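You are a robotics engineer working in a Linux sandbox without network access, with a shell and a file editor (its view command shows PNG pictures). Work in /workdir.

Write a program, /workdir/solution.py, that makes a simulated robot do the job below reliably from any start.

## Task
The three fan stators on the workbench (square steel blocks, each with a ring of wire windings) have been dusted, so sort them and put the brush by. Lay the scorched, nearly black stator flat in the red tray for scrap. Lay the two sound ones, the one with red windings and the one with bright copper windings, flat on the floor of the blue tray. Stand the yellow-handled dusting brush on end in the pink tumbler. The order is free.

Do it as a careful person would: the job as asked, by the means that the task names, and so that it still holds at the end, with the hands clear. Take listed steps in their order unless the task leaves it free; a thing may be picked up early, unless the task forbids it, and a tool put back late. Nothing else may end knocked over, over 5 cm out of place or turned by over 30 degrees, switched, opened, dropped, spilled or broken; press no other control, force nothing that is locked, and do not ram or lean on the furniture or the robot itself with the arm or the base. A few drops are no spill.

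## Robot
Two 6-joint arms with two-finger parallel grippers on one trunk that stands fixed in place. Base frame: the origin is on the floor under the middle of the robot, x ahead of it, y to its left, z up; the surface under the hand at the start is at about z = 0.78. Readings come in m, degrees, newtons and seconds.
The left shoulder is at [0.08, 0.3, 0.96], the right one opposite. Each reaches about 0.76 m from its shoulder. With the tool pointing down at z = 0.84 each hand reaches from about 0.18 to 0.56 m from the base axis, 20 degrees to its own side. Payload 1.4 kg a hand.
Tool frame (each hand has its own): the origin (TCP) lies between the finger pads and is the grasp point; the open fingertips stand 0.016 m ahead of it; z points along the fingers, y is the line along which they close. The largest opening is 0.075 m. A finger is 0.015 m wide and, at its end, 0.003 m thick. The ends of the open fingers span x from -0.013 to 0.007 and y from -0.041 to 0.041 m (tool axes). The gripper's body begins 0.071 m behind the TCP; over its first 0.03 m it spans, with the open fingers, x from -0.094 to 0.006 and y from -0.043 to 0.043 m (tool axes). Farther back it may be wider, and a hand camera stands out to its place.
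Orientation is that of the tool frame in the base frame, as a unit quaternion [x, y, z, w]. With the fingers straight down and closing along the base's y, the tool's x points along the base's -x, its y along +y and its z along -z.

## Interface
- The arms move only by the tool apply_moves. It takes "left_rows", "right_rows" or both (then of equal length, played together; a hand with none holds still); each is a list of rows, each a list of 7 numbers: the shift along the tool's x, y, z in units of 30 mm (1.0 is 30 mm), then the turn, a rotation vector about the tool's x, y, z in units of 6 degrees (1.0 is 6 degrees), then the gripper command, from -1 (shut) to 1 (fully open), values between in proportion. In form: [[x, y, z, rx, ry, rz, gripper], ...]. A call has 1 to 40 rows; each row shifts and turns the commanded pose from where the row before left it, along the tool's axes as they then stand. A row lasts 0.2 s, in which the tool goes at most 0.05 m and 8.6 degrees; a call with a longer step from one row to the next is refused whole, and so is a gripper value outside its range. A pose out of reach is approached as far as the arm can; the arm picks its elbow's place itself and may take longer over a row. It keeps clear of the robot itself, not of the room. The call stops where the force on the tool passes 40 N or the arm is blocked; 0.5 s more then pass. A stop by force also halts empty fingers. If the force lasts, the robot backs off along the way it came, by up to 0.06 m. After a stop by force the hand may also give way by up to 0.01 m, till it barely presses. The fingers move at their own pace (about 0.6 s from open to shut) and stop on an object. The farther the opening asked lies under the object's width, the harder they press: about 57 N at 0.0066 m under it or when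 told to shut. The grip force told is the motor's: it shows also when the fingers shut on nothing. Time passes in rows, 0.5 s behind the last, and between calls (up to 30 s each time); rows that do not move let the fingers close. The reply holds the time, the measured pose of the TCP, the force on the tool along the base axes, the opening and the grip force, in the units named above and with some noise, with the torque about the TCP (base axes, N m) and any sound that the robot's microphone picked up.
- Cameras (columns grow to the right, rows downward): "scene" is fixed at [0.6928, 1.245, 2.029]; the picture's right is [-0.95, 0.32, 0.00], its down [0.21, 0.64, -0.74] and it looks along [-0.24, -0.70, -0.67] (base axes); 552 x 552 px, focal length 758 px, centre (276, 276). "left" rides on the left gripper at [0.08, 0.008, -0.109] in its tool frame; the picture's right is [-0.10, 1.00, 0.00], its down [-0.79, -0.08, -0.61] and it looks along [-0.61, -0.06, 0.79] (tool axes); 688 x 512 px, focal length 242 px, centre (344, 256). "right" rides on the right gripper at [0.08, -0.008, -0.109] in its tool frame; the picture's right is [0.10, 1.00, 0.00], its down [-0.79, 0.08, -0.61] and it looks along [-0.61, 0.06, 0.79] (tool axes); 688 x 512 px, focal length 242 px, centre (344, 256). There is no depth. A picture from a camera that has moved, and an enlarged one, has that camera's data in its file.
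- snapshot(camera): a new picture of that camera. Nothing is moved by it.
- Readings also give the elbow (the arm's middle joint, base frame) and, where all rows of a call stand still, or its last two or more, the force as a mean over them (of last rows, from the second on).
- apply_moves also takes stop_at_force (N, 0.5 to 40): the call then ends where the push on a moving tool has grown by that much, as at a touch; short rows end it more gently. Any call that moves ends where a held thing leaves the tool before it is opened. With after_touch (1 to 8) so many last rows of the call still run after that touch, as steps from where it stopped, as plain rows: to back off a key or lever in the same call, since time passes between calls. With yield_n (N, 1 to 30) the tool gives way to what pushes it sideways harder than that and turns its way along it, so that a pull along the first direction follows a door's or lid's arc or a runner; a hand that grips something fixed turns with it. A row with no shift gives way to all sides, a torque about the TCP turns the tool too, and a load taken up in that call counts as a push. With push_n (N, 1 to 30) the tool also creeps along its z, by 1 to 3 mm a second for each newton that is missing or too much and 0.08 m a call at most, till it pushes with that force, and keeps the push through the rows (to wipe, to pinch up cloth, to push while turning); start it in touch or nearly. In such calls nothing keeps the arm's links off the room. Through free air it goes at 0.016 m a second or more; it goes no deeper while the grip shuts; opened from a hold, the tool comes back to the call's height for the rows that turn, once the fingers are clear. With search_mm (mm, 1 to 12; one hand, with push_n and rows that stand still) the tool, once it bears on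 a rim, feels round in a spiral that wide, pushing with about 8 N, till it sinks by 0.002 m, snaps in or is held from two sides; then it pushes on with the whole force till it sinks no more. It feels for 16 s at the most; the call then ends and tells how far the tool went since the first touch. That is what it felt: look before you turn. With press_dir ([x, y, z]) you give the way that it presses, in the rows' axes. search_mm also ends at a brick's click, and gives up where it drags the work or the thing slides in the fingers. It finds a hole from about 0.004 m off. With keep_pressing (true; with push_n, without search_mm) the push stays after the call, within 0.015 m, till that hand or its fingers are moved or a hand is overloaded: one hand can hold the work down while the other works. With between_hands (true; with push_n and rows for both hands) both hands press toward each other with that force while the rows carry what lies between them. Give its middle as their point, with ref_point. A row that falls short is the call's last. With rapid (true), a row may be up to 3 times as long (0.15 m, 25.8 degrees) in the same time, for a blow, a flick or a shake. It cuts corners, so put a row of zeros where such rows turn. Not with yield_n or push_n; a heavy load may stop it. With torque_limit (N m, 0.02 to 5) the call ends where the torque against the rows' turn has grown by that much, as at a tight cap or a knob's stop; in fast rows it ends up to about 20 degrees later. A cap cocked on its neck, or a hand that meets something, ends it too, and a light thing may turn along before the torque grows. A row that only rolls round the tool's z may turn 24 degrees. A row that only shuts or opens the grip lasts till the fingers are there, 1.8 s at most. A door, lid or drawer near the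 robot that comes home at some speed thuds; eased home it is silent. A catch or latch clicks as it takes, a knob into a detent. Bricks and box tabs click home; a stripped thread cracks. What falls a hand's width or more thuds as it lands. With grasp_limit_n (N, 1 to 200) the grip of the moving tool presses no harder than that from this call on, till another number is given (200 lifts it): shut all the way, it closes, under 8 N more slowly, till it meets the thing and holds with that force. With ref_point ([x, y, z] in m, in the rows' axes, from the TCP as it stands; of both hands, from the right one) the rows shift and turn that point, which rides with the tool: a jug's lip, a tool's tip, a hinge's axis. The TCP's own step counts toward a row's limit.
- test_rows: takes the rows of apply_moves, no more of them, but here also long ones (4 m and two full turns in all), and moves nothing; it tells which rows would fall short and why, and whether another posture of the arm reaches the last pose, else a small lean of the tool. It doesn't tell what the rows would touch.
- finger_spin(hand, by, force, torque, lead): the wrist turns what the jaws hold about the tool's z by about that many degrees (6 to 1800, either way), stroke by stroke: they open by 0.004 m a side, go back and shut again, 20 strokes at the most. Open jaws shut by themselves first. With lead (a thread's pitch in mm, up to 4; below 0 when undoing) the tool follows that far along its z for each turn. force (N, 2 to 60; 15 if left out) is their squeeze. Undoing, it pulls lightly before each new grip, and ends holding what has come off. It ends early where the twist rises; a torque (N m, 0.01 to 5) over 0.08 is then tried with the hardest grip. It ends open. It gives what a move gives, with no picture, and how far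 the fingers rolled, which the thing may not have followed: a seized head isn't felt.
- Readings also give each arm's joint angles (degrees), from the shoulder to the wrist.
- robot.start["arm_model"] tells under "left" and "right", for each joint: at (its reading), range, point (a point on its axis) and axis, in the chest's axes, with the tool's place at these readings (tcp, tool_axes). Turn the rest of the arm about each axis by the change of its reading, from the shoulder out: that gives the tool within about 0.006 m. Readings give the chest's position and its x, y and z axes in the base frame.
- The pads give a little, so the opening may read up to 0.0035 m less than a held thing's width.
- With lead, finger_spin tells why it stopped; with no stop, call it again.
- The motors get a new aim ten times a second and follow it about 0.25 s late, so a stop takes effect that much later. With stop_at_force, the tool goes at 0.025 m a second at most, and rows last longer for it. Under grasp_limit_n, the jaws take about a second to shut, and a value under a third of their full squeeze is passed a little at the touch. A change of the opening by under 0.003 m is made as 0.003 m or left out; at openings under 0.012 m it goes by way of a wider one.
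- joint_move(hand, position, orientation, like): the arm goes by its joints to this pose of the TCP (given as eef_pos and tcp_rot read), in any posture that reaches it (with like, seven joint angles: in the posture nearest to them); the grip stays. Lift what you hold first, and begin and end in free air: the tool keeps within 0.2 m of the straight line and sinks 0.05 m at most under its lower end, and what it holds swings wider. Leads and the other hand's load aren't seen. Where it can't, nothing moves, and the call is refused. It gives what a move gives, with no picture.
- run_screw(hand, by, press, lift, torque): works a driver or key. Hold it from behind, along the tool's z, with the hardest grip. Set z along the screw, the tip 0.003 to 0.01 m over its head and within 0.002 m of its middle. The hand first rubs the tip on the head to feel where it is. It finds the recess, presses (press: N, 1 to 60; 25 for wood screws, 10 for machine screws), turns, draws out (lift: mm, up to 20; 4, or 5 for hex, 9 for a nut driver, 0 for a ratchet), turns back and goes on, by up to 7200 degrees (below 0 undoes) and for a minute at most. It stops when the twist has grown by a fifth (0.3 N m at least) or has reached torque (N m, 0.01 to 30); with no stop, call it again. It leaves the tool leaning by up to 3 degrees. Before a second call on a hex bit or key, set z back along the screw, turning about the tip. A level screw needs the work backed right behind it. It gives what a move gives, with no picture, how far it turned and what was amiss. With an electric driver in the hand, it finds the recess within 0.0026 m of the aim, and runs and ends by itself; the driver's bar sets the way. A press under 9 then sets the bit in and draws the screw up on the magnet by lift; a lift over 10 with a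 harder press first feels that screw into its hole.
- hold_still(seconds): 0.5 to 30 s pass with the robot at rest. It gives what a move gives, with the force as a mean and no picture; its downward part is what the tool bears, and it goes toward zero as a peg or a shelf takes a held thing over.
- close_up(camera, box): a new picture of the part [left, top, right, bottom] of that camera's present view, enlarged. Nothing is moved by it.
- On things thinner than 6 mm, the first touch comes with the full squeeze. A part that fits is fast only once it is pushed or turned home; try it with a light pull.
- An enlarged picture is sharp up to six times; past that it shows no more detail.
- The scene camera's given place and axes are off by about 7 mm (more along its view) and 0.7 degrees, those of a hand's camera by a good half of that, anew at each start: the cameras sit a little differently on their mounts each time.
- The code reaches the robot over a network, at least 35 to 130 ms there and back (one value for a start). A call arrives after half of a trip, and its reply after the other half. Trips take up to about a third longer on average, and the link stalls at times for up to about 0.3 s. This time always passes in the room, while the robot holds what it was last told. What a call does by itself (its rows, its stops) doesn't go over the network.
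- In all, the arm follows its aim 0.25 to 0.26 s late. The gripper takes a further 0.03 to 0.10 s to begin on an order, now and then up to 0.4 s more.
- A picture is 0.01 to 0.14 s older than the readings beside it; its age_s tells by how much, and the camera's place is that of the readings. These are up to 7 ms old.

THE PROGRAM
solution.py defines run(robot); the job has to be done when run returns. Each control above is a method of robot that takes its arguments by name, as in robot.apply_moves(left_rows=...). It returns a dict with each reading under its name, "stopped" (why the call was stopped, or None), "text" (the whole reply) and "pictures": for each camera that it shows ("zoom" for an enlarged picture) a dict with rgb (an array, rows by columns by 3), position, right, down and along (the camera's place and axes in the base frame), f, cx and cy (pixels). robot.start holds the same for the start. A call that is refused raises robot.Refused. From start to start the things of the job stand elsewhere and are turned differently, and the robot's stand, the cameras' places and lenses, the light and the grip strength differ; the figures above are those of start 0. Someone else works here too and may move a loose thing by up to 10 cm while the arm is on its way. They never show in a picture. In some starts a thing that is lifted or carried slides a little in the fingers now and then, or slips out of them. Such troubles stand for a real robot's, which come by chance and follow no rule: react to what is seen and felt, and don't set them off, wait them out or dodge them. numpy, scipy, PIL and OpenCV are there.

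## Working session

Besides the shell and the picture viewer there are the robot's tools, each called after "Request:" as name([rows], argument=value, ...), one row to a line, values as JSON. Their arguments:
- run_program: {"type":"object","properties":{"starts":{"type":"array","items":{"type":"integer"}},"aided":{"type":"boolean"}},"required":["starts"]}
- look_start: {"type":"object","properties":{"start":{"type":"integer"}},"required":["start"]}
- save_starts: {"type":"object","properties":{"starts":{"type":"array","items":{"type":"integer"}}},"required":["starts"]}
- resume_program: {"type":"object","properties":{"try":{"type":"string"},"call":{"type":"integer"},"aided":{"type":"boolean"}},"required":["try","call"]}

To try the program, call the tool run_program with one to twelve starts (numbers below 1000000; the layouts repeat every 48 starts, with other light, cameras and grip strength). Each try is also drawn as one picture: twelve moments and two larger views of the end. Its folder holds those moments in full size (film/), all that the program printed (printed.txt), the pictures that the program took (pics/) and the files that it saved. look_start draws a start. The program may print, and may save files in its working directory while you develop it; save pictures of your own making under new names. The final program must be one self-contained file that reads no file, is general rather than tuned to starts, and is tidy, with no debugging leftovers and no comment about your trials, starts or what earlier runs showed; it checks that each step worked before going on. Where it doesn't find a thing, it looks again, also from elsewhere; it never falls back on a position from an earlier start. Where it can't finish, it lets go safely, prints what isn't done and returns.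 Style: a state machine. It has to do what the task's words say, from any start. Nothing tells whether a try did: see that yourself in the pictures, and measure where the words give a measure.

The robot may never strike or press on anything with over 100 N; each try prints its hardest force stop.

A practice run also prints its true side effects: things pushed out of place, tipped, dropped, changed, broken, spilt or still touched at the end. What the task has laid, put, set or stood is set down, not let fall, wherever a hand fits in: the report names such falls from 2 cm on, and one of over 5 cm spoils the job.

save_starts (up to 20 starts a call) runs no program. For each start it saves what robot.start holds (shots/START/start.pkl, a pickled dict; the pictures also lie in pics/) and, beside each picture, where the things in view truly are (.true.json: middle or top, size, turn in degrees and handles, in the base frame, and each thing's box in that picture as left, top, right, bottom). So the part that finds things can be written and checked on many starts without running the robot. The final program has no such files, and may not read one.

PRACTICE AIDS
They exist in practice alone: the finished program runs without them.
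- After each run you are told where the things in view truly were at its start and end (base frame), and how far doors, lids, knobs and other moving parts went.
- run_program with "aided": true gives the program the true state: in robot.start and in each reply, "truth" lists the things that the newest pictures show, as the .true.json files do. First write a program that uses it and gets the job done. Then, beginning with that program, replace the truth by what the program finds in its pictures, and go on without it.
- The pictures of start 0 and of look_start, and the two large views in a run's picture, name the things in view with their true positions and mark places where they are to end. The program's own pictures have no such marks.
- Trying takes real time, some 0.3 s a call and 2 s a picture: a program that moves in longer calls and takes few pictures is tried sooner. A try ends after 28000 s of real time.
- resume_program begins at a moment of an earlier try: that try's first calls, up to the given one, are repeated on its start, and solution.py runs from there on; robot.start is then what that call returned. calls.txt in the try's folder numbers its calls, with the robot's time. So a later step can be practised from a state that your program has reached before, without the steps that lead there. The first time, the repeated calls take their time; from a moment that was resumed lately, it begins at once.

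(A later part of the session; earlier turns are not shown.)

Request:
run_program(starts=[5084,5085,5086,5087,5088,5089,5090,5091,5092,5093,5094,5095])

```text
start 5084: the program ran to its end; ended at 235 s after 215 calls; force stops 0; side effects: none; picture: runs/063_start5084/film.png
truly, at the start (base frame, m): scorched fan stator middle [0.433, 0.161, 0.802], turned 15.0 degrees; red tray top [0.403, 0.341, 0.783], turned -18.0 degrees; red fan stator middle [0.626, -0.16, 0.799], turned -152.0 degrees; blue tray top [0.458, -0.343, 0.783], turned -121.0 degrees; copper fan stator middle [0.633, 0.019, 0.804], turned 114.0 degrees; yellow dusting brush middle [0.396, -0.057, 0.785], turned 63.0 degrees; pink tumbler middle [0.533, 0.062, 0.829], turned -154.0 degrees; red tray middle [0.403, 0.341, 0.805], turned -18.0 degrees; blue tray middle [0.458, -0.343, 0.794], turned -121.0 degrees; stator bolt middle [0.567, 0.35, 0.783], turned -130.0 degrees; fan rotor middle [0.617, 0.251, 0.796], turned -70.0 degrees; fan regulator board middle [0.63, -0.375, 0.788], turned -86.0 degrees; stator bolt middle [0.635, 0.383, 0.783], turned -60.0 degrees; stator bolt middle [0.613, 0.447, 0.783], turned 20.0 degrees; fan capacitor middle [0.6, 0.54, 0.787], turned -30.0 degrees; hank of copper wire middle [0.765, -0.145, 0.786], turned -80.0 degrees
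truly, at the end (base frame, m): scorched fan stator middle [0.402, 0.344, 0.805], turned 28.0 degrees; red tray top [0.403, 0.341, 0.783], turned -18.0 degrees; red fan stator middle [0.482, -0.313, 0.802], turned -119.0 degrees; blue tray top [0.458, -0.343, 0.783], turned -121.0 degrees; copper fan stator middle [0.439, -0.377, 0.806], turned 152.0 degrees; yellow dusting brush middle [0.539, 0.076, 0.858], turned 59.0 degrees; pink tumbler middle [0.537, 0.064, 0.829], turned -154.0 degrees; red tray middle [0.403, 0.341, 0.805], turned -18.0 degrees; blue tray middle [0.458, -0.343, 0.794], turned -121.0 degrees
truly, parts that move: test key slides from 0 (shut) to 2 (open) mm: -0 at the start, -0 to -0 on the way, -0 at the end; tester power key slides from 0 (shut) to 2 (open) mm: -0 at the start, -0 to -0 on the way, -0 at the end; bench scale tare button slides from 0 (shut) to 2 (open) mm: -0 at the start, -0 to -0 on the way, -0 at the end
All done.

start 5085: the program ran to its end; ended at 240 s after 207 calls; force stops 0; side effects: none; picture: runs/063_start5085/film.png
truly, at the start (base frame, m): scorched fan stator middle [0.325, 0.069, 0.802], turned -93.0 degrees; red tray top [0.48, 0.228, 0.783], turned 12.0 degrees; red fan stator middle [0.601, -0.207, 0.799], turned -36.0 degrees; blue tray top [0.457, -0.354, 0.783], turned -93.0 degrees; copper fan stator middle [0.568, -0.018, 0.804], turned -180.0 degrees; yellow dusting brush middle [0.382, -0.046, 0.785], turned -158.0 degrees; pink tumbler middle [0.538, 0.077, 0.829], turned 67.0 degrees; blue tray middle [0.457, -0.354, 0.794], turned -93.0 degrees; red tray middle [0.48, 0.228, 0.805], turned 12.0 degrees; stator bolt middle [0.567, 0.35, 0.783], turned -130.0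 degrees; fan rotor middle [0.617, 0.251, 0.796], turned -70.0 degrees; fan regulator board middle [0.63, -0.375, 0.788], turned -86.0 degrees; stator bolt middle [0.635, 0.383, 0.783], turned -60.0 degrees; stator bolt middle [0.613, 0.447, 0.783], turned 20.0 degrees; fan capacitor middle [0.6, 0.54, 0.787], turned -30.0 degrees; hank of copper wire middle [0.765, -0.145, 0.786], turned -80.0 degrees
truly, at the end (base frame, m): scorched fan stator middle [0.472, 0.222, 0.805], turned -79.0 degrees; red tray top [0.48, 0.228, 0.783], turned 12.0 degrees; red fan stator middle [0.461, -0.324, 0.802], turned -2.0 degrees; blue tray top [0.457, -0.354, 0.783], turned -93.0 degrees; copper fan stator middle [0.455, -0.407, 0.806], turned 89.0 degrees; yellow dusting brush middle [0.529, 0.076, 0.858], turned 164.0 degrees; pink tumbler middle [0.541, 0.075, 0.829], turned 67.0 degrees; blue tray middle [0.457, -0.354, 0.794], turned -93.0 degrees
truly, parts that move: test key slides from 0 (shut) to 2 (open) mm: -0 at the start, -0 to -0 on the way, -0 at the end; bench scale tare button slides from 0 (shut) to 2 (open) mm: -0 at the start, -0 to -0 on the way, -0 at the end; tester power key slides from 0 (shut) to 2 (open) mm: -0 at the start, -0 to -0 on the way, -0 at the end
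All done.

start 5086: the program ran to its end; ended at 332 s after 278 calls; force stops 0; side effects: none; picture: runs/063_start5086/film.png
truly, at the start (base frame, m): scorched fan stator middle [0.385, 0.133, 0.802], turned 178.0 degrees; red tray top [0.448, 0.33, 0.783], turned 141.0 degrees; red fan stator middle [0.558, -0.118, 0.799], turned -149.0 degrees; blue tray top [0.478, -0.31, 0.783], turned -81.0 degrees; copper fan stator middle [0.639, 0.073, 0.804], turned 179.0 degrees; yellow dusting brush middle [0.455, -0.003, 0.785], turned -69.0 degrees; pink tumbler middle [0.507, 0.138, 0.829], turned -54.0 degrees; red tray middle [0.448, 0.33, 0.805], turned 141.0 degrees; blue tray middle [0.478, -0.31, 0.794], turned -81.0 degrees; fan rotor middle [0.667, 0.301, 0.796], turned -70.0 degrees; fan regulator board middle [0.68, -0.325, 0.788], turned -86.0 degrees; fan capacitor middle [0.65, 0.59, 0.787], turned -30.0 degrees; lead of the bench iron middle [0.825, -0.399, 0.786]
truly, at the end (base frame, m): scorched fan stator middle [0.449, 0.33, 0.805], turned -129.0 degrees; red tray top [0.448, 0.33, 0.783], turned 141.0 degrees; red fan stator middle [0.47, -0.266, 0.802], turned -82.0 degrees; blue tray top [0.476, -0.311, 0.783], turned -81.0 degrees; copper fan stator middle [0.485, -0.353, 0.806], turned 96.0 degrees; yellow dusting brush middle [0.497, 0.136, 0.858], turned -153.0 degrees; pink tumbler middle [0.509, 0.14, 0.829], turned -53.0 degrees; red tray middle [0.448, 0.33, 0.805], turned 141.0 degrees
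truly, parts that move: test key slides from 0 (shut) to 2 (open) mm: -0 at the start, -0 to -0 on the way, -0 at the end; bench scale tare button slides from 0 (shut) to 2 (open) mm: -0 at the start, -0 to -0 on the way, -0 at the end; tester power key slides from 0 (shut) to 2 (open) mm: -0 at the start, -0 to -0 on the way, -0 at the end; station power key slides from 0 (shut) to 2 (open) mm: -0 at the start, -0 to -0 on the way, -0 at the end
Stopped in LIFT: Stopped('stopped in row 8 (left hand): the held thing left the tool; the commanded pose is now the measured one')
Stopped in CARRY: Stopped('stopped in row 14 (right hand): the held thing left the tool; the commanded pose is now the measured one')
Stopped in LIFT: Stopped('stopped in row 9 (left hand): the held thing left the tool; the commanded pose is now the measured one')
All done.

start 5087: the program ran to its end; ended at 198 s after 188 calls; force stops 0; side effects: none; picture: runs/063_start5087/film.png
truly, at the start (base frame, m): scorched fan stator middle [0.342, 0.044, 0.802], turned 1.0 degrees; red tray top [0.441, 0.261, 0.783], turned 48.0 degrees; red fan stator middle [0.599, -0.134, 0.799], turned 116.0 degrees; blue tray top [0.464, -0.309, 0.783], turned 15.0 degrees; copper fan stator middle [0.534, -0.046, 0.804], turned -98.0 degrees; yellow dusting brush middle [0.363, -0.06, 0.785], turned 7.0 degrees; pink tumbler middle [0.59, 0.102, 0.829], turned 23.0 degrees; red tray middle [0.441, 0.261, 0.805], turned 48.0 degrees; blue tray middle [0.464, -0.309, 0.794], turned 15.0 degrees; stator bolt middle [0.567, 0.35, 0.783], turned -130.0 degrees; fan rotor middle [0.617, 0.251, 0.796], turned -70.0 degrees; fan regulator board middle [0.63, -0.375, 0.788], turned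 -86.0 degrees; stator bolt middle [0.635, 0.383, 0.783], turned -60.0 degrees; stator bolt middle [0.613, 0.447, 0.783], turned 20.0 degrees; stator bolt middle [0.649, 0.475, 0.783], turned -15.0 degrees; fan capacitor middle [0.6, 0.54, 0.787], turned -30.0 degrees
truly, at the end (base frame, m): scorched fan stator middle [0.438, 0.265, 0.805], turned 49.0 degrees; red tray top [0.441, 0.261, 0.783], turned 48.0 degrees; red fan stator middle [0.423, -0.321, 0.802], turned 104.0 degrees; blue tray top [0.464, -0.309, 0.783], turned 15.0 degrees; copper fan stator middle [0.504, -0.297, 0.806], turned -75.0 degrees; yellow dusting brush middle [0.586, 0.091, 0.858], turned -138.0 degrees; pink tumbler middle [0.59, 0.102, 0.829], turned 23.0 degrees
truly, parts that move: test key slides from 0 (shut) to 2 (open) mm: -0 at the start, -0 to -0 on the way, -0 at the end; tester power key slides from 0 (shut) to 2 (open) mm: -0 at the start, -0 to -0 on the way, -0 at the end; bench scale tare button slides from 0 (shut) to 2 (open) mm: -0 at the start, -0 to -0 on the way, -0 at the end
All done.

start 5088: the program ran to its end; ended at 195 s after 190 calls; force stops 0; side effects: none; picture: runs/063_start5088/film.png
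truly, at the start (base frame, m): scorched fan stator middle [0.282, 0.1, 0.802], turned 95.0 degrees; red tray top [0.392, 0.32, 0.783], turned -19.0 degrees; red fan stator middle [0.474, -0.136, 0.799], turned 117.0 degrees; blue tray top [0.333, -0.278, 0.783], turned -178.0 degrees; copper fan stator middle [0.516, -0.028, 0.804], turned -141.0 degrees; yellow dusting brush middle [0.388, -0.1, 0.785], turned -86.0 degrees; pink tumbler middle [0.496, 0.123, 0.829], turned -73.0 degrees; red tray middle [0.392, 0.32, 0.805], turned -19.0 degrees; blue tray middle [0.333, -0.278, 0.794], turned -178.0 degrees; stator bolt middle [0.517, 0.35, 0.783], turned -130.0 degrees; fan rotor middle [0.567, 0.251, 0.796], turned -70.0 degrees; fan regulator board middle [0.58, -0.375, 0.788], turned -86.0 degrees; fan capacitor middle [0.55, 0.54, 0.787], turned -30.0 degrees; hank of copper wire middle [0.715, -0.145, 0.786], turned -80.0 degrees; hank of burnt wire middle [0.745, -0.225, 0.786], turned -80.0 degrees; lead of the bench iron middle [0.725, -0.449, 0.786]
truly, at the end (base frame, m): scorched fan stator middle [0.396, 0.325, 0.805], turned 161.0 degrees; red fan stator middle [0.383, -0.276, 0.802], turned -179.0 degrees; blue tray top [0.333, -0.278, 0.783], turned -178.0 degrees; copper fan stator middle [0.295, -0.279, 0.806], turned -178.0 degrees; yellow dusting brush middle [0.49, 0.112, 0.858], turned -142.0 degrees; pink tumbler middle [0.496, 0.123, 0.829], turned -73.0 degrees; red tray middle [0.392, 0.32, 0.805], turned -20.0 degrees; blue tray middle [0.333, -0.278, 0.794], turned -178.0 degrees
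truly, parts that move: bench scale tare button slides from 0 (shut) to 2 (open) mm: -0 at the start, -0 to -0 on the way, -0 at the end; test key slides from 0 (shut) to 2 (open) mm: -0 at the start, -0 to -0 on the way, -0 at the end; tester power key slides from 0 (shut) to 2 (open) mm: -0 at the start, -0 to -0 on the way, -0 at the end
All done.

start 5089: the program ran to its end; ended at 199 s after 183 calls; force stops 0; side effects: none; picture: runs/063_start5089/film.png
truly, at the start (base frame, m): scorched fan stator middle [0.337, 0.067, 0.802], turned -135.0 degrees; red tray top [0.388, 0.266, 0.783], turned -66.0 degrees; red fan stator middle [0.541, -0.166, 0.799], turned -50.0 degrees; blue tray top [0.348, -0.242, 0.783], turned 100.0 degrees; copper fan stator middle [0.572, 0.017, 0.804], turned 103.0 degrees; yellow dusting brush middle [0.328, -0.06, 0.785], turned 0.0 degrees; pink tumbler middle [0.553, 0.134, 0.829], turned 103.0 degrees; red tray middle [0.388, 0.266, 0.805], turned -66.0 degrees; blue tray middle [0.348, -0.242, 0.794], turned 100.0 degrees; stator bolt middle [0.517, 0.35, 0.783], turned -130.0 degrees; fan rotor middle [0.567, 0.251, 0.796], turned -70.0 degrees; fan regulator board middle [0.58, -0.375, 0.788], turned -86.0 degrees; fan capacitor middle [0.55, 0.54, 0.787], turned -30.0 degrees; hank of copper wire middle [0.715, -0.145, 0.786], turned -80.0 degrees; hank of burnt wire middle [0.745, -0.225, 0.786], turned -80.0 degrees; lead of the bench iron middle [0.725, -0.449, 0.786]
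truly, at the end (base frame, m): scorched fan stator middle [0.388, 0.268, 0.805], turned -156.0 degrees; red tray top [0.388, 0.266, 0.783], turned -66.0 degrees; red fan stator middle [0.344, -0.204, 0.802], turned 10.0 degrees; blue tray top [0.348, -0.242, 0.783], turned 100.0 degrees; copper fan stator middle [0.36, -0.277, 0.806], turned 9.0 degrees; yellow dusting brush middle [0.539, 0.125, 0.862], turned -147.0 degrees; pink tumbler middle [0.553, 0.134, 0.829], turned 103.0 degrees; blue tray middle [0.348, -0.242, 0.794], turned 100.0 degrees; red tray middle [0.388, 0.266, 0.805], turned -66.0 degrees
truly, parts that move: bench scale tare button slides from 0 (shut) to 2 (open) mm: -0 at the start, -0 to -0 on the way, -0 at the end; test key slides from 0 (shut) to 2 (open) mm: -0 at the start, -0 to -0 on the way, -0 at the end; tester power key slides from 0 (shut) to 2 (open) mm: -0 at the start, -0 to -0 on the way, -0 at the end; bottom right small parts cabinet drawer slides from 0 (shut) to 125 (open) mm: 0 at the start, 0 to 0 on the way, 0 at the end
All done.

start 5090: the program ran to its end; ended at 337 s after 304 calls; force stops 0; side effects: none; picture: runs/063_start5090/film.png
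truly, at the start (base frame, m): scorched fan stator middle [0.348, -0.047, 0.802], turned -64.0 degrees; red tray top [0.387, 0.26, 0.783], turned 34.0 degrees; red fan stator middle [0.627, -0.253, 0.799], turned 136.0 degrees; blue tray top [0.385, -0.352, 0.783], turned 170.0 degrees; copper fan stator middle [0.614, -0.136, 0.804], turned 113.0 degrees; yellow dusting brush middle [0.386, -0.167, 0.785], turned 10.0 degrees; pink tumbler middle [0.491, -0.035, 0.829], turned -114.0 degrees; red tray middle [0.387, 0.26, 0.805], turned 34.0 degrees; blue tray middle [0.385, -0.352, 0.794], turned 170.0 degrees; stator bolt middle [0.567, 0.3, 0.783], turned -130.0 degrees; fan rotor middle [0.617, 0.201, 0.796], turned -70.0 degrees; stator bolt middle [0.613, 0.397, 0.783], turned 20.0 degrees; stator bolt middle [0.635, 0.333, 0.783], turned -60.0 degrees; fan regulator board middle [0.63, -0.425, 0.788], turned -86.0 degrees; fan capacitor middle [0.6, 0.49, 0.787], turned -30.0 degrees; stator bolt middle [0.649, 0.425, 0.783], turned -15.0 degrees
truly, at the end (base frame, m): scorched fan stator middle [0.387, 0.261, 0.805], turned 35.0 degrees; red tray top [0.387, 0.26, 0.783], turned 34.0 degrees; red fan stator middle [0.411, -0.359, 0.802], turned 79.0 degrees; blue tray top [0.385, -0.352, 0.783], turned 170.0 degrees; copper fan stator middle [0.325, -0.34, 0.806], turned 79.0 degrees; yellow dusting brush middle [0.48, -0.032, 0.858], turned 173.0 degrees; pink tumbler middle [0.491, -0.035, 0.829], turned -114.0 degrees; blue tray middle [0.385, -0.352, 0.794], turned 170.0 degrees; red tray middle [0.387, 0.26, 0.805], turned 34.0 degrees
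truly, parts that move: bench scale tare button slides from 0 (shut) to 2 (open) mm: -0 at the start, -0 to -0 on the way, -0 at the end; test key slides from 0 (shut) to 2 (open) mm: -0 at the start, -0 to -0 on the way, -0 at the end; station power key slides from 0 (shut) to 2 (open) mm: -0 at the start, -0 to -0 on the way, -0 at the end; tester power key slides from 0 (shut) to 2 (open) mm: -0 at the start, -0 to -0 on the way, -0 at the end
Stopped in CARRY: Stopped('stopped in row 8 (right hand): the held thing left the tool; the commanded pose is now the measured one')
Stopped in CARRY: Stopped('stopped in row 12 (right hand): the held thing left the tool; the commanded pose is now the measured one')
All done.

start 5091: the program ran to its end; ended at 219 s after 194 calls; force stops 0; side effects: none; picture: runs/063_start5091/film.png
truly, at the start (base frame, m): scorched fan stator middle [0.417, 0.078, 0.802], turned 105.0 degrees; red tray top [0.484, 0.355, 0.783], turned -98.0 degrees; red fan stator middle [0.604, -0.202, 0.799], turned 144.0 degrees; blue tray top [0.417, -0.231, 0.783], turned -84.0 degrees; copper fan stator middle [0.571, -0.098, 0.804], turned -13.0 degrees; yellow dusting brush middle [0.495, 0.032, 0.785], turned -84.0 degrees; pink tumbler middle [0.603, 0.046, 0.829], turned 11.0 degrees; blue tray middle [0.417, -0.231, 0.794], turned -84.0 degrees; red tray middle [0.484, 0.355, 0.805], turned -98.0 degrees; stator bolt middle [0.617, 0.35, 0.783], turned -130.0 degrees; fan rotor middle [0.667, 0.251, 0.796], turned -70.0 degrees; fan regulator board middle [0.68, -0.375, 0.788], turned -86.0 degrees; stator bolt middle [0.685, 0.383, 0.783], turned -60.0 degrees; stator bolt middle [0.663, 0.447, 0.783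], turned 20.0 degrees
truly, at the end (base frame, m): scorched fan stator middle [0.482, 0.358, 0.805], turned 172.0 degrees; red tray top [0.484, 0.355, 0.783], turned -98.0 degrees; red fan stator middle [0.426, -0.276, 0.802], turned 171.0 degrees; blue tray top [0.417, -0.231, 0.783], turned -84.0 degrees; copper fan stator middle [0.416, -0.19, 0.806], turned 81.0 degrees; yellow dusting brush middle [0.612, 0.034, 0.863], turned -76.0 degrees; pink tumbler middle [0.603, 0.046, 0.829], turned 10.0 degrees
truly, parts that move: test key slides from 0 (shut) to 2 (open) mm: -0 at the start, -0 to -0 on the way, -0 at the end; tester power key slides from 0 (shut) to 2 (open) mm: -0 at the start, -0 to -0 on the way, -0 at the end; bench scale tare button slides from 0 (shut) to 2 (open) mm: -0 at the start, -0 to -0 on the way, -0 at the end
All done.

start 5092: the program ran to its end; ended at 220 s after 208 calls; force stops 0; side effects: none; picture: runs/063_start5092/film.png
truly, at the start (base frame, m): scorched fan stator middle [0.414, 0.036, 0.802], turned -1.0 degrees; red tray top [0.428, 0.27, 0.783], turned 84.0 degrees; red fan stator middle [0.572, -0.128, 0.799], turned -97.0 degrees; blue tray top [0.413, -0.413, 0.783], turned 90.0 degrees; copper fan stator middle [0.55, -0.001, 0.804], turned 92.0 degrees; yellow dusting brush middle [0.412, -0.11, 0.785], turned 73.0 degrees; pink tumbler middle [0.623, 0.089, 0.829], turned 71.0 degrees; red tray middle [0.428, 0.27, 0.805], turned 84.0 degrees; blue tray middle [0.413, -0.413, 0.794], turned 90.0 degrees; stator bolt middle [0.617, 0.3, 0.783], turned -130.0 degrees; fan rotor middle [0.667, 0.201, 0.796], turned -70.0 degrees; fan regulator board middle [0.68, -0.425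, 0.788], turned -86.0 degrees; hank of copper wire middle [0.815, -0.195, 0.786], turned -80.0 degrees
truly, at the end (base frame, m): scorched fan stator middle [0.427, 0.265, 0.805], turned -6.0 degrees; red tray top [0.428, 0.27, 0.783], turned 84.0 degrees; red fan stator middle [0.41, -0.441, 0.802], turned -179.0 degrees; blue tray top [0.413, -0.413, 0.783], turned 90.0 degrees; copper fan stator middle [0.417, -0.358, 0.806], turned -4.0 degrees; yellow dusting brush middle [0.618, 0.08, 0.858], turned -112.0 degrees; pink tumbler middle [0.624, 0.089, 0.829], turned 71.0 degrees; blue tray middle [0.413, -0.413, 0.794], turned 90.0 degrees
truly, parts that move: test key slides from 0 (shut) to 2 (open) mm: -0 at the start, -0 to -0 on the way, -0 at the end; tester power key slides from 0 (shut) to 2 (open) mm: -0 at the start, -0 to -0 on the way, -0 at the end
All done.

start 5093: the program ran to its end; ended at 214 s after 209 calls; force stops 0; side effects: none; picture: runs/063_start5093/film.png
truly, at the start (base frame, m): scorched fan stator middle [0.42, 0.135, 0.802], turned -135.0 degrees; red tray top [0.416, 0.296, 0.783], turned -134.0 degrees; red fan stator middle [0.528, -0.094, 0.799], turned -56.0 degrees; blue tray top [0.425, -0.325, 0.783], turned -178.0 degrees; copper fan stator middle [0.627, -0.07, 0.804], turned 34.0 degrees; yellow dusting brush middle [0.402, -0.043, 0.785], turned 43.0 degrees; pink tumbler middle [0.632, 0.109, 0.829], turned -18.0 degrees; red tray middle [0.416, 0.296, 0.805], turned -134.0 degrees; blue tray middle [0.425, -0.325, 0.794], turned -178.0 degrees; stator bolt middle [0.567, 0.35, 0.783], turned -130.0 degrees; fan rotor middle [0.617, 0.251, 0.796], turned -70.0 degrees;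 fan regulator board middle [0.63, -0.375, 0.788], turned -86.0 degrees; fan capacitor middle [0.6, 0.54, 0.787], turned -30.0 degrees; hank of copper wire middle [0.765, -0.145, 0.786], turned -80.0 degrees; hank of burnt wire middle [0.795, -0.225, 0.786], turned -80.0 degrees; lead of the bench iron middle [0.775, -0.449, 0.786]
truly, at the end (base frame, m): scorched fan stator middle [0.421, 0.3, 0.805], turned -135.0 degrees; red tray top [0.416, 0.296, 0.783], turned -134.0 degrees; red fan stator middle [0.468, -0.328, 0.802], turned -88.0 degrees; blue tray top [0.425, -0.325, 0.783], turned -178.0 degrees; copper fan stator middle [0.387, -0.325, 0.806], turned 3.0 degrees; yellow dusting brush middle [0.653, 0.12, 0.862], turned 25.0 degrees; pink tumbler middle [0.636, 0.112, 0.829], turned -18.0 degrees; blue tray middle [0.425, -0.325, 0.794], turned -178.0 degrees; red tray middle [0.416, 0.296, 0.805], turned -134.0 degrees
truly, parts that move: test key slides from 0 (shut) to 2 (open) mm: -0 at the start, -0 to -0 on the way, -0 at the end; tester power key slides from 0 (shut) to 2 (open) mm: -0 at the start, -0 to -0 on the way, -0 at the end; bench scale tare button slides from 0 (shut) to 2 (open) mm: -0 at the start, -0 to -0 on the way, -0 at the end
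All done.

start 5094: the program ran to its end; ended at 416 s after 362 calls; force stops 0; side effects: none; picture: runs/063_start5094/film.png
truly, at the start (base frame, m): scorched fan stator middle [0.347, 0.056, 0.802], turned 91.0 degrees; red tray top [0.489, 0.176, 0.783], turned -4.0 degrees; red fan stator middle [0.578, -0.245, 0.799], turned -44.0 degrees; blue tray top [0.395, -0.262, 0.783], turned 59.0 degrees; copper fan stator middle [0.592, -0.075, 0.804], turned 35.0 degrees; yellow dusting brush middle [0.378, -0.11, 0.785], turned 0.0 degrees; pink tumbler middle [0.452, 0.026, 0.829], turned 125.0 degrees; blue tray middle [0.395, -0.262, 0.794], turned 59.0 degrees; red tray middle [0.489, 0.176, 0.805], turned -4.0 degrees; stator bolt middle [0.567, 0.3, 0.783], turned -130.0 degrees; fan rotor middle [0.617, 0.201, 0.796], turned -70.0 degrees; stator bolt middle [0.635, 0.333, 0.783], turned -60.0 degrees; fan regulator board middle [0.63, -0.425, 0.788], turned -86.0 degrees; fan capacitor middle [0.6, 0.49, 0.787], turned -30.0 degrees; hank of copper wire middle [0.765, -0.195, 0.786], turned -80.0 degrees; hank of burnt wire middle [0.795, -0.275, 0.786], turned -80.0 degrees
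truly, at the end (base frame, m): scorched fan stator middle [0.495, 0.174, 0.805], turned 130.0 degrees; red tray top [0.489, 0.176, 0.783], turned -4.0 degrees; red fan stator middle [0.41, -0.228, 0.802], turned -30.0 degrees; blue tray top [0.395, -0.262, 0.783], turned 59.0 degrees; copper fan stator middle [0.544, -0.081, 0.804], turned 42.0 degrees; yellow dusting brush middle [0.452, 0.044, 0.862], turned 92.0 degrees; pink tumbler middle [0.452, 0.026, 0.829], turned 125.0 degrees; blue tray middle [0.395, -0.262, 0.794], turned 59.0 degrees
truly, parts that move: test key slides from 0 (shut) to 2 (open) mm: -0 at the start, -0 to -0 on the way, -0 at the end; bench scale tare button slides from 0 (shut) to 2 (open) mm: -0 at the start, -0 to -0 on the way, -0 at the end; tester power key slides from 0 (shut) to 2 (open) mm: -0 at the start, -0 to -0 on the way, -0 at the end
Not done: the copper stator is not in the blue tray

start 5095: the program ran to its end; ended at 210 s after 178 calls; force stops 0; side effects: none; picture: runs/063_start5095/film.png
truly, at the start (base frame, m): scorched fan stator middle [0.282, 0.05, 0.802], turned 61.0 degrees; red tray top [0.335, 0.235, 0.783], turned -46.0 degrees; red fan stator middle [0.557, -0.204, 0.799], turned 15.0 degrees; blue tray top [0.357, -0.198, 0.783], turned 17.0 degrees; copper fan stator middle [0.534, -0.093, 0.804], turned -111.0 degrees; yellow dusting brush middle [0.344, -0.025, 0.785], turned 178.0 degrees; pink tumbler middle [0.527, 0.038, 0.829], turned 18.0 degrees; red tray middle [0.335, 0.235, 0.805], turned -46.0 degrees; blue tray middle [0.357, -0.198, 0.794], turned 17.0 degrees; stator bolt middle [0.517, 0.35, 0.783], turned -130.0 degrees; fan rotor middle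 [0.567, 0.251, 0.796], turned -70.0 degrees; fan regulator board middle [0.58, -0.375, 0.788], turned -86.0 degrees; stator bolt middle [0.585, 0.383, 0.783], turned -60.0 degrees; stator bolt middle [0.563, 0.447, 0.783], turned 20.0 degrees; stator bolt middle [0.599, 0.475, 0.783], turned -15.0 degrees; fan capacitor middle [0.55, 0.54, 0.787], turned -30.0 degrees
truly, at the end (base frame, m): scorched fan stator middle [0.336, 0.236, 0.805], turned 133.0 degrees; red tray top [0.335, 0.235, 0.783], turned -46.0 degrees; red fan stator middle [0.389, -0.188, 0.802], turned 19.0 degrees; blue tray top [0.357, -0.198, 0.783], turned 17.0 degrees; copper fan stator middle [0.304, -0.214, 0.806], turned -72.0 degrees; yellow dusting brush middle [0.516, 0.046, 0.863], turned 139.0 degrees; pink tumbler middle [0.527, 0.038, 0.829], turned 19.0 degrees; red tray middle [0.335, 0.235, 0.805], turned -46.0 degrees
truly, parts that move: bench scale tare button slides from 0 (shut) to 2 (open) mm: -0 at the start, -0 to -0 on the way, -0 at the end; test key slides from 0 (shut) to 2 (open) mm: -0 at the start, -0 to -0 on the way, -0 at the end; tester power key slides from 0 (shut) to 2 (open) mm: -0 at the start, -0 to -0 on the way, -0 at the end
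All done.
```

View /workdir/runs/063_start5094/film.png

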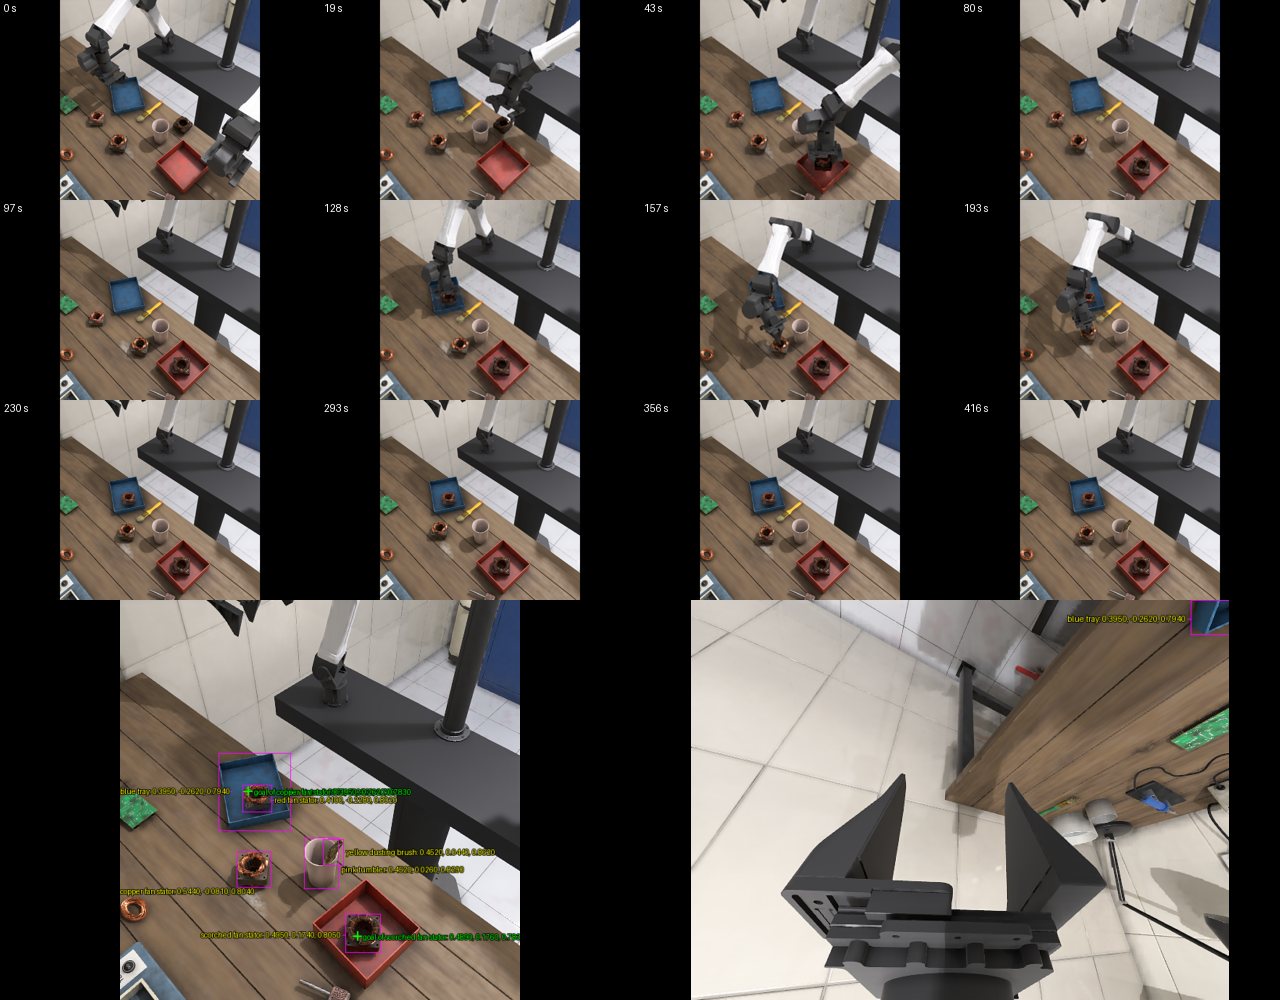

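```bash
cd /workdir/runs/063_start5094; ls; cat printed.txt; wc -l calls.txt; head -5 calls.txt | cut -c1-300; ls pics | wc -l; ls /workdir/dev
```

```text
calls.txt
film
film.png
pics
printed.txt
solution.py
Not done: the copper stator is not in the blue tray
362 calls.txt
1 1.5 s apply_moves
2 4.9 s apply_moves
3 6.3 s apply_moves
4 9.7 s apply_moves
5 9.8 s snapshot
320
__pycache__
b2.sh
brief.py
build.py
camfix.pkl
common.py
e1.py
e2.py
e3.py
e4.py
e5.py
e6.py
ed.py
exp1.py
feat0.py
final_v1.py.txt
final_v2.py.txt
final_v3.py.txt
fits.py
kin.py
kin2.py
mode.txt
mont.py
p1_body.py
p2_vision.py
p3_survey.py
p4_hand.py
p5_plan.py
p6_job.py
probe1.py
probe2.py
probe3.py
probe_last.py.txt
rt.py
show.py
t1.py
t10.py
t11.py
t12.py
t13.py
t14.py
t15.py
t16.py
t17.py
t18.py
t19.py
t2.py
t20.py
t21.py
t22.py
t23.py
t24.py
t25.py
t26.py
t27.py
t28.py
t29.py
t3.py
t30.py
t31.py
t32.py
t33.py
t34.py
t35.py
t36.py
t37.py
t38.py
t39.py
t4.py
t40.py
t41.py
t42.py
t43.py
t44.py
t45.py
t46.py
t47.py
t48.py
t49.py
t5.py
t50.py
t51.py
t52.py
t53.py
t54.py
t55.py
t56.py
t57.py
t58.py
t59.py
t6.py
t60.py
t61.py
t62.py
t7.py
t70.py
t71.py
t72.py
t73.py
t74.py
t8.py
t9.py
tab.py
tab2.py
trace_run.py
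v1
vt.py
whole.py
whole_before_tipping.py.txt
```

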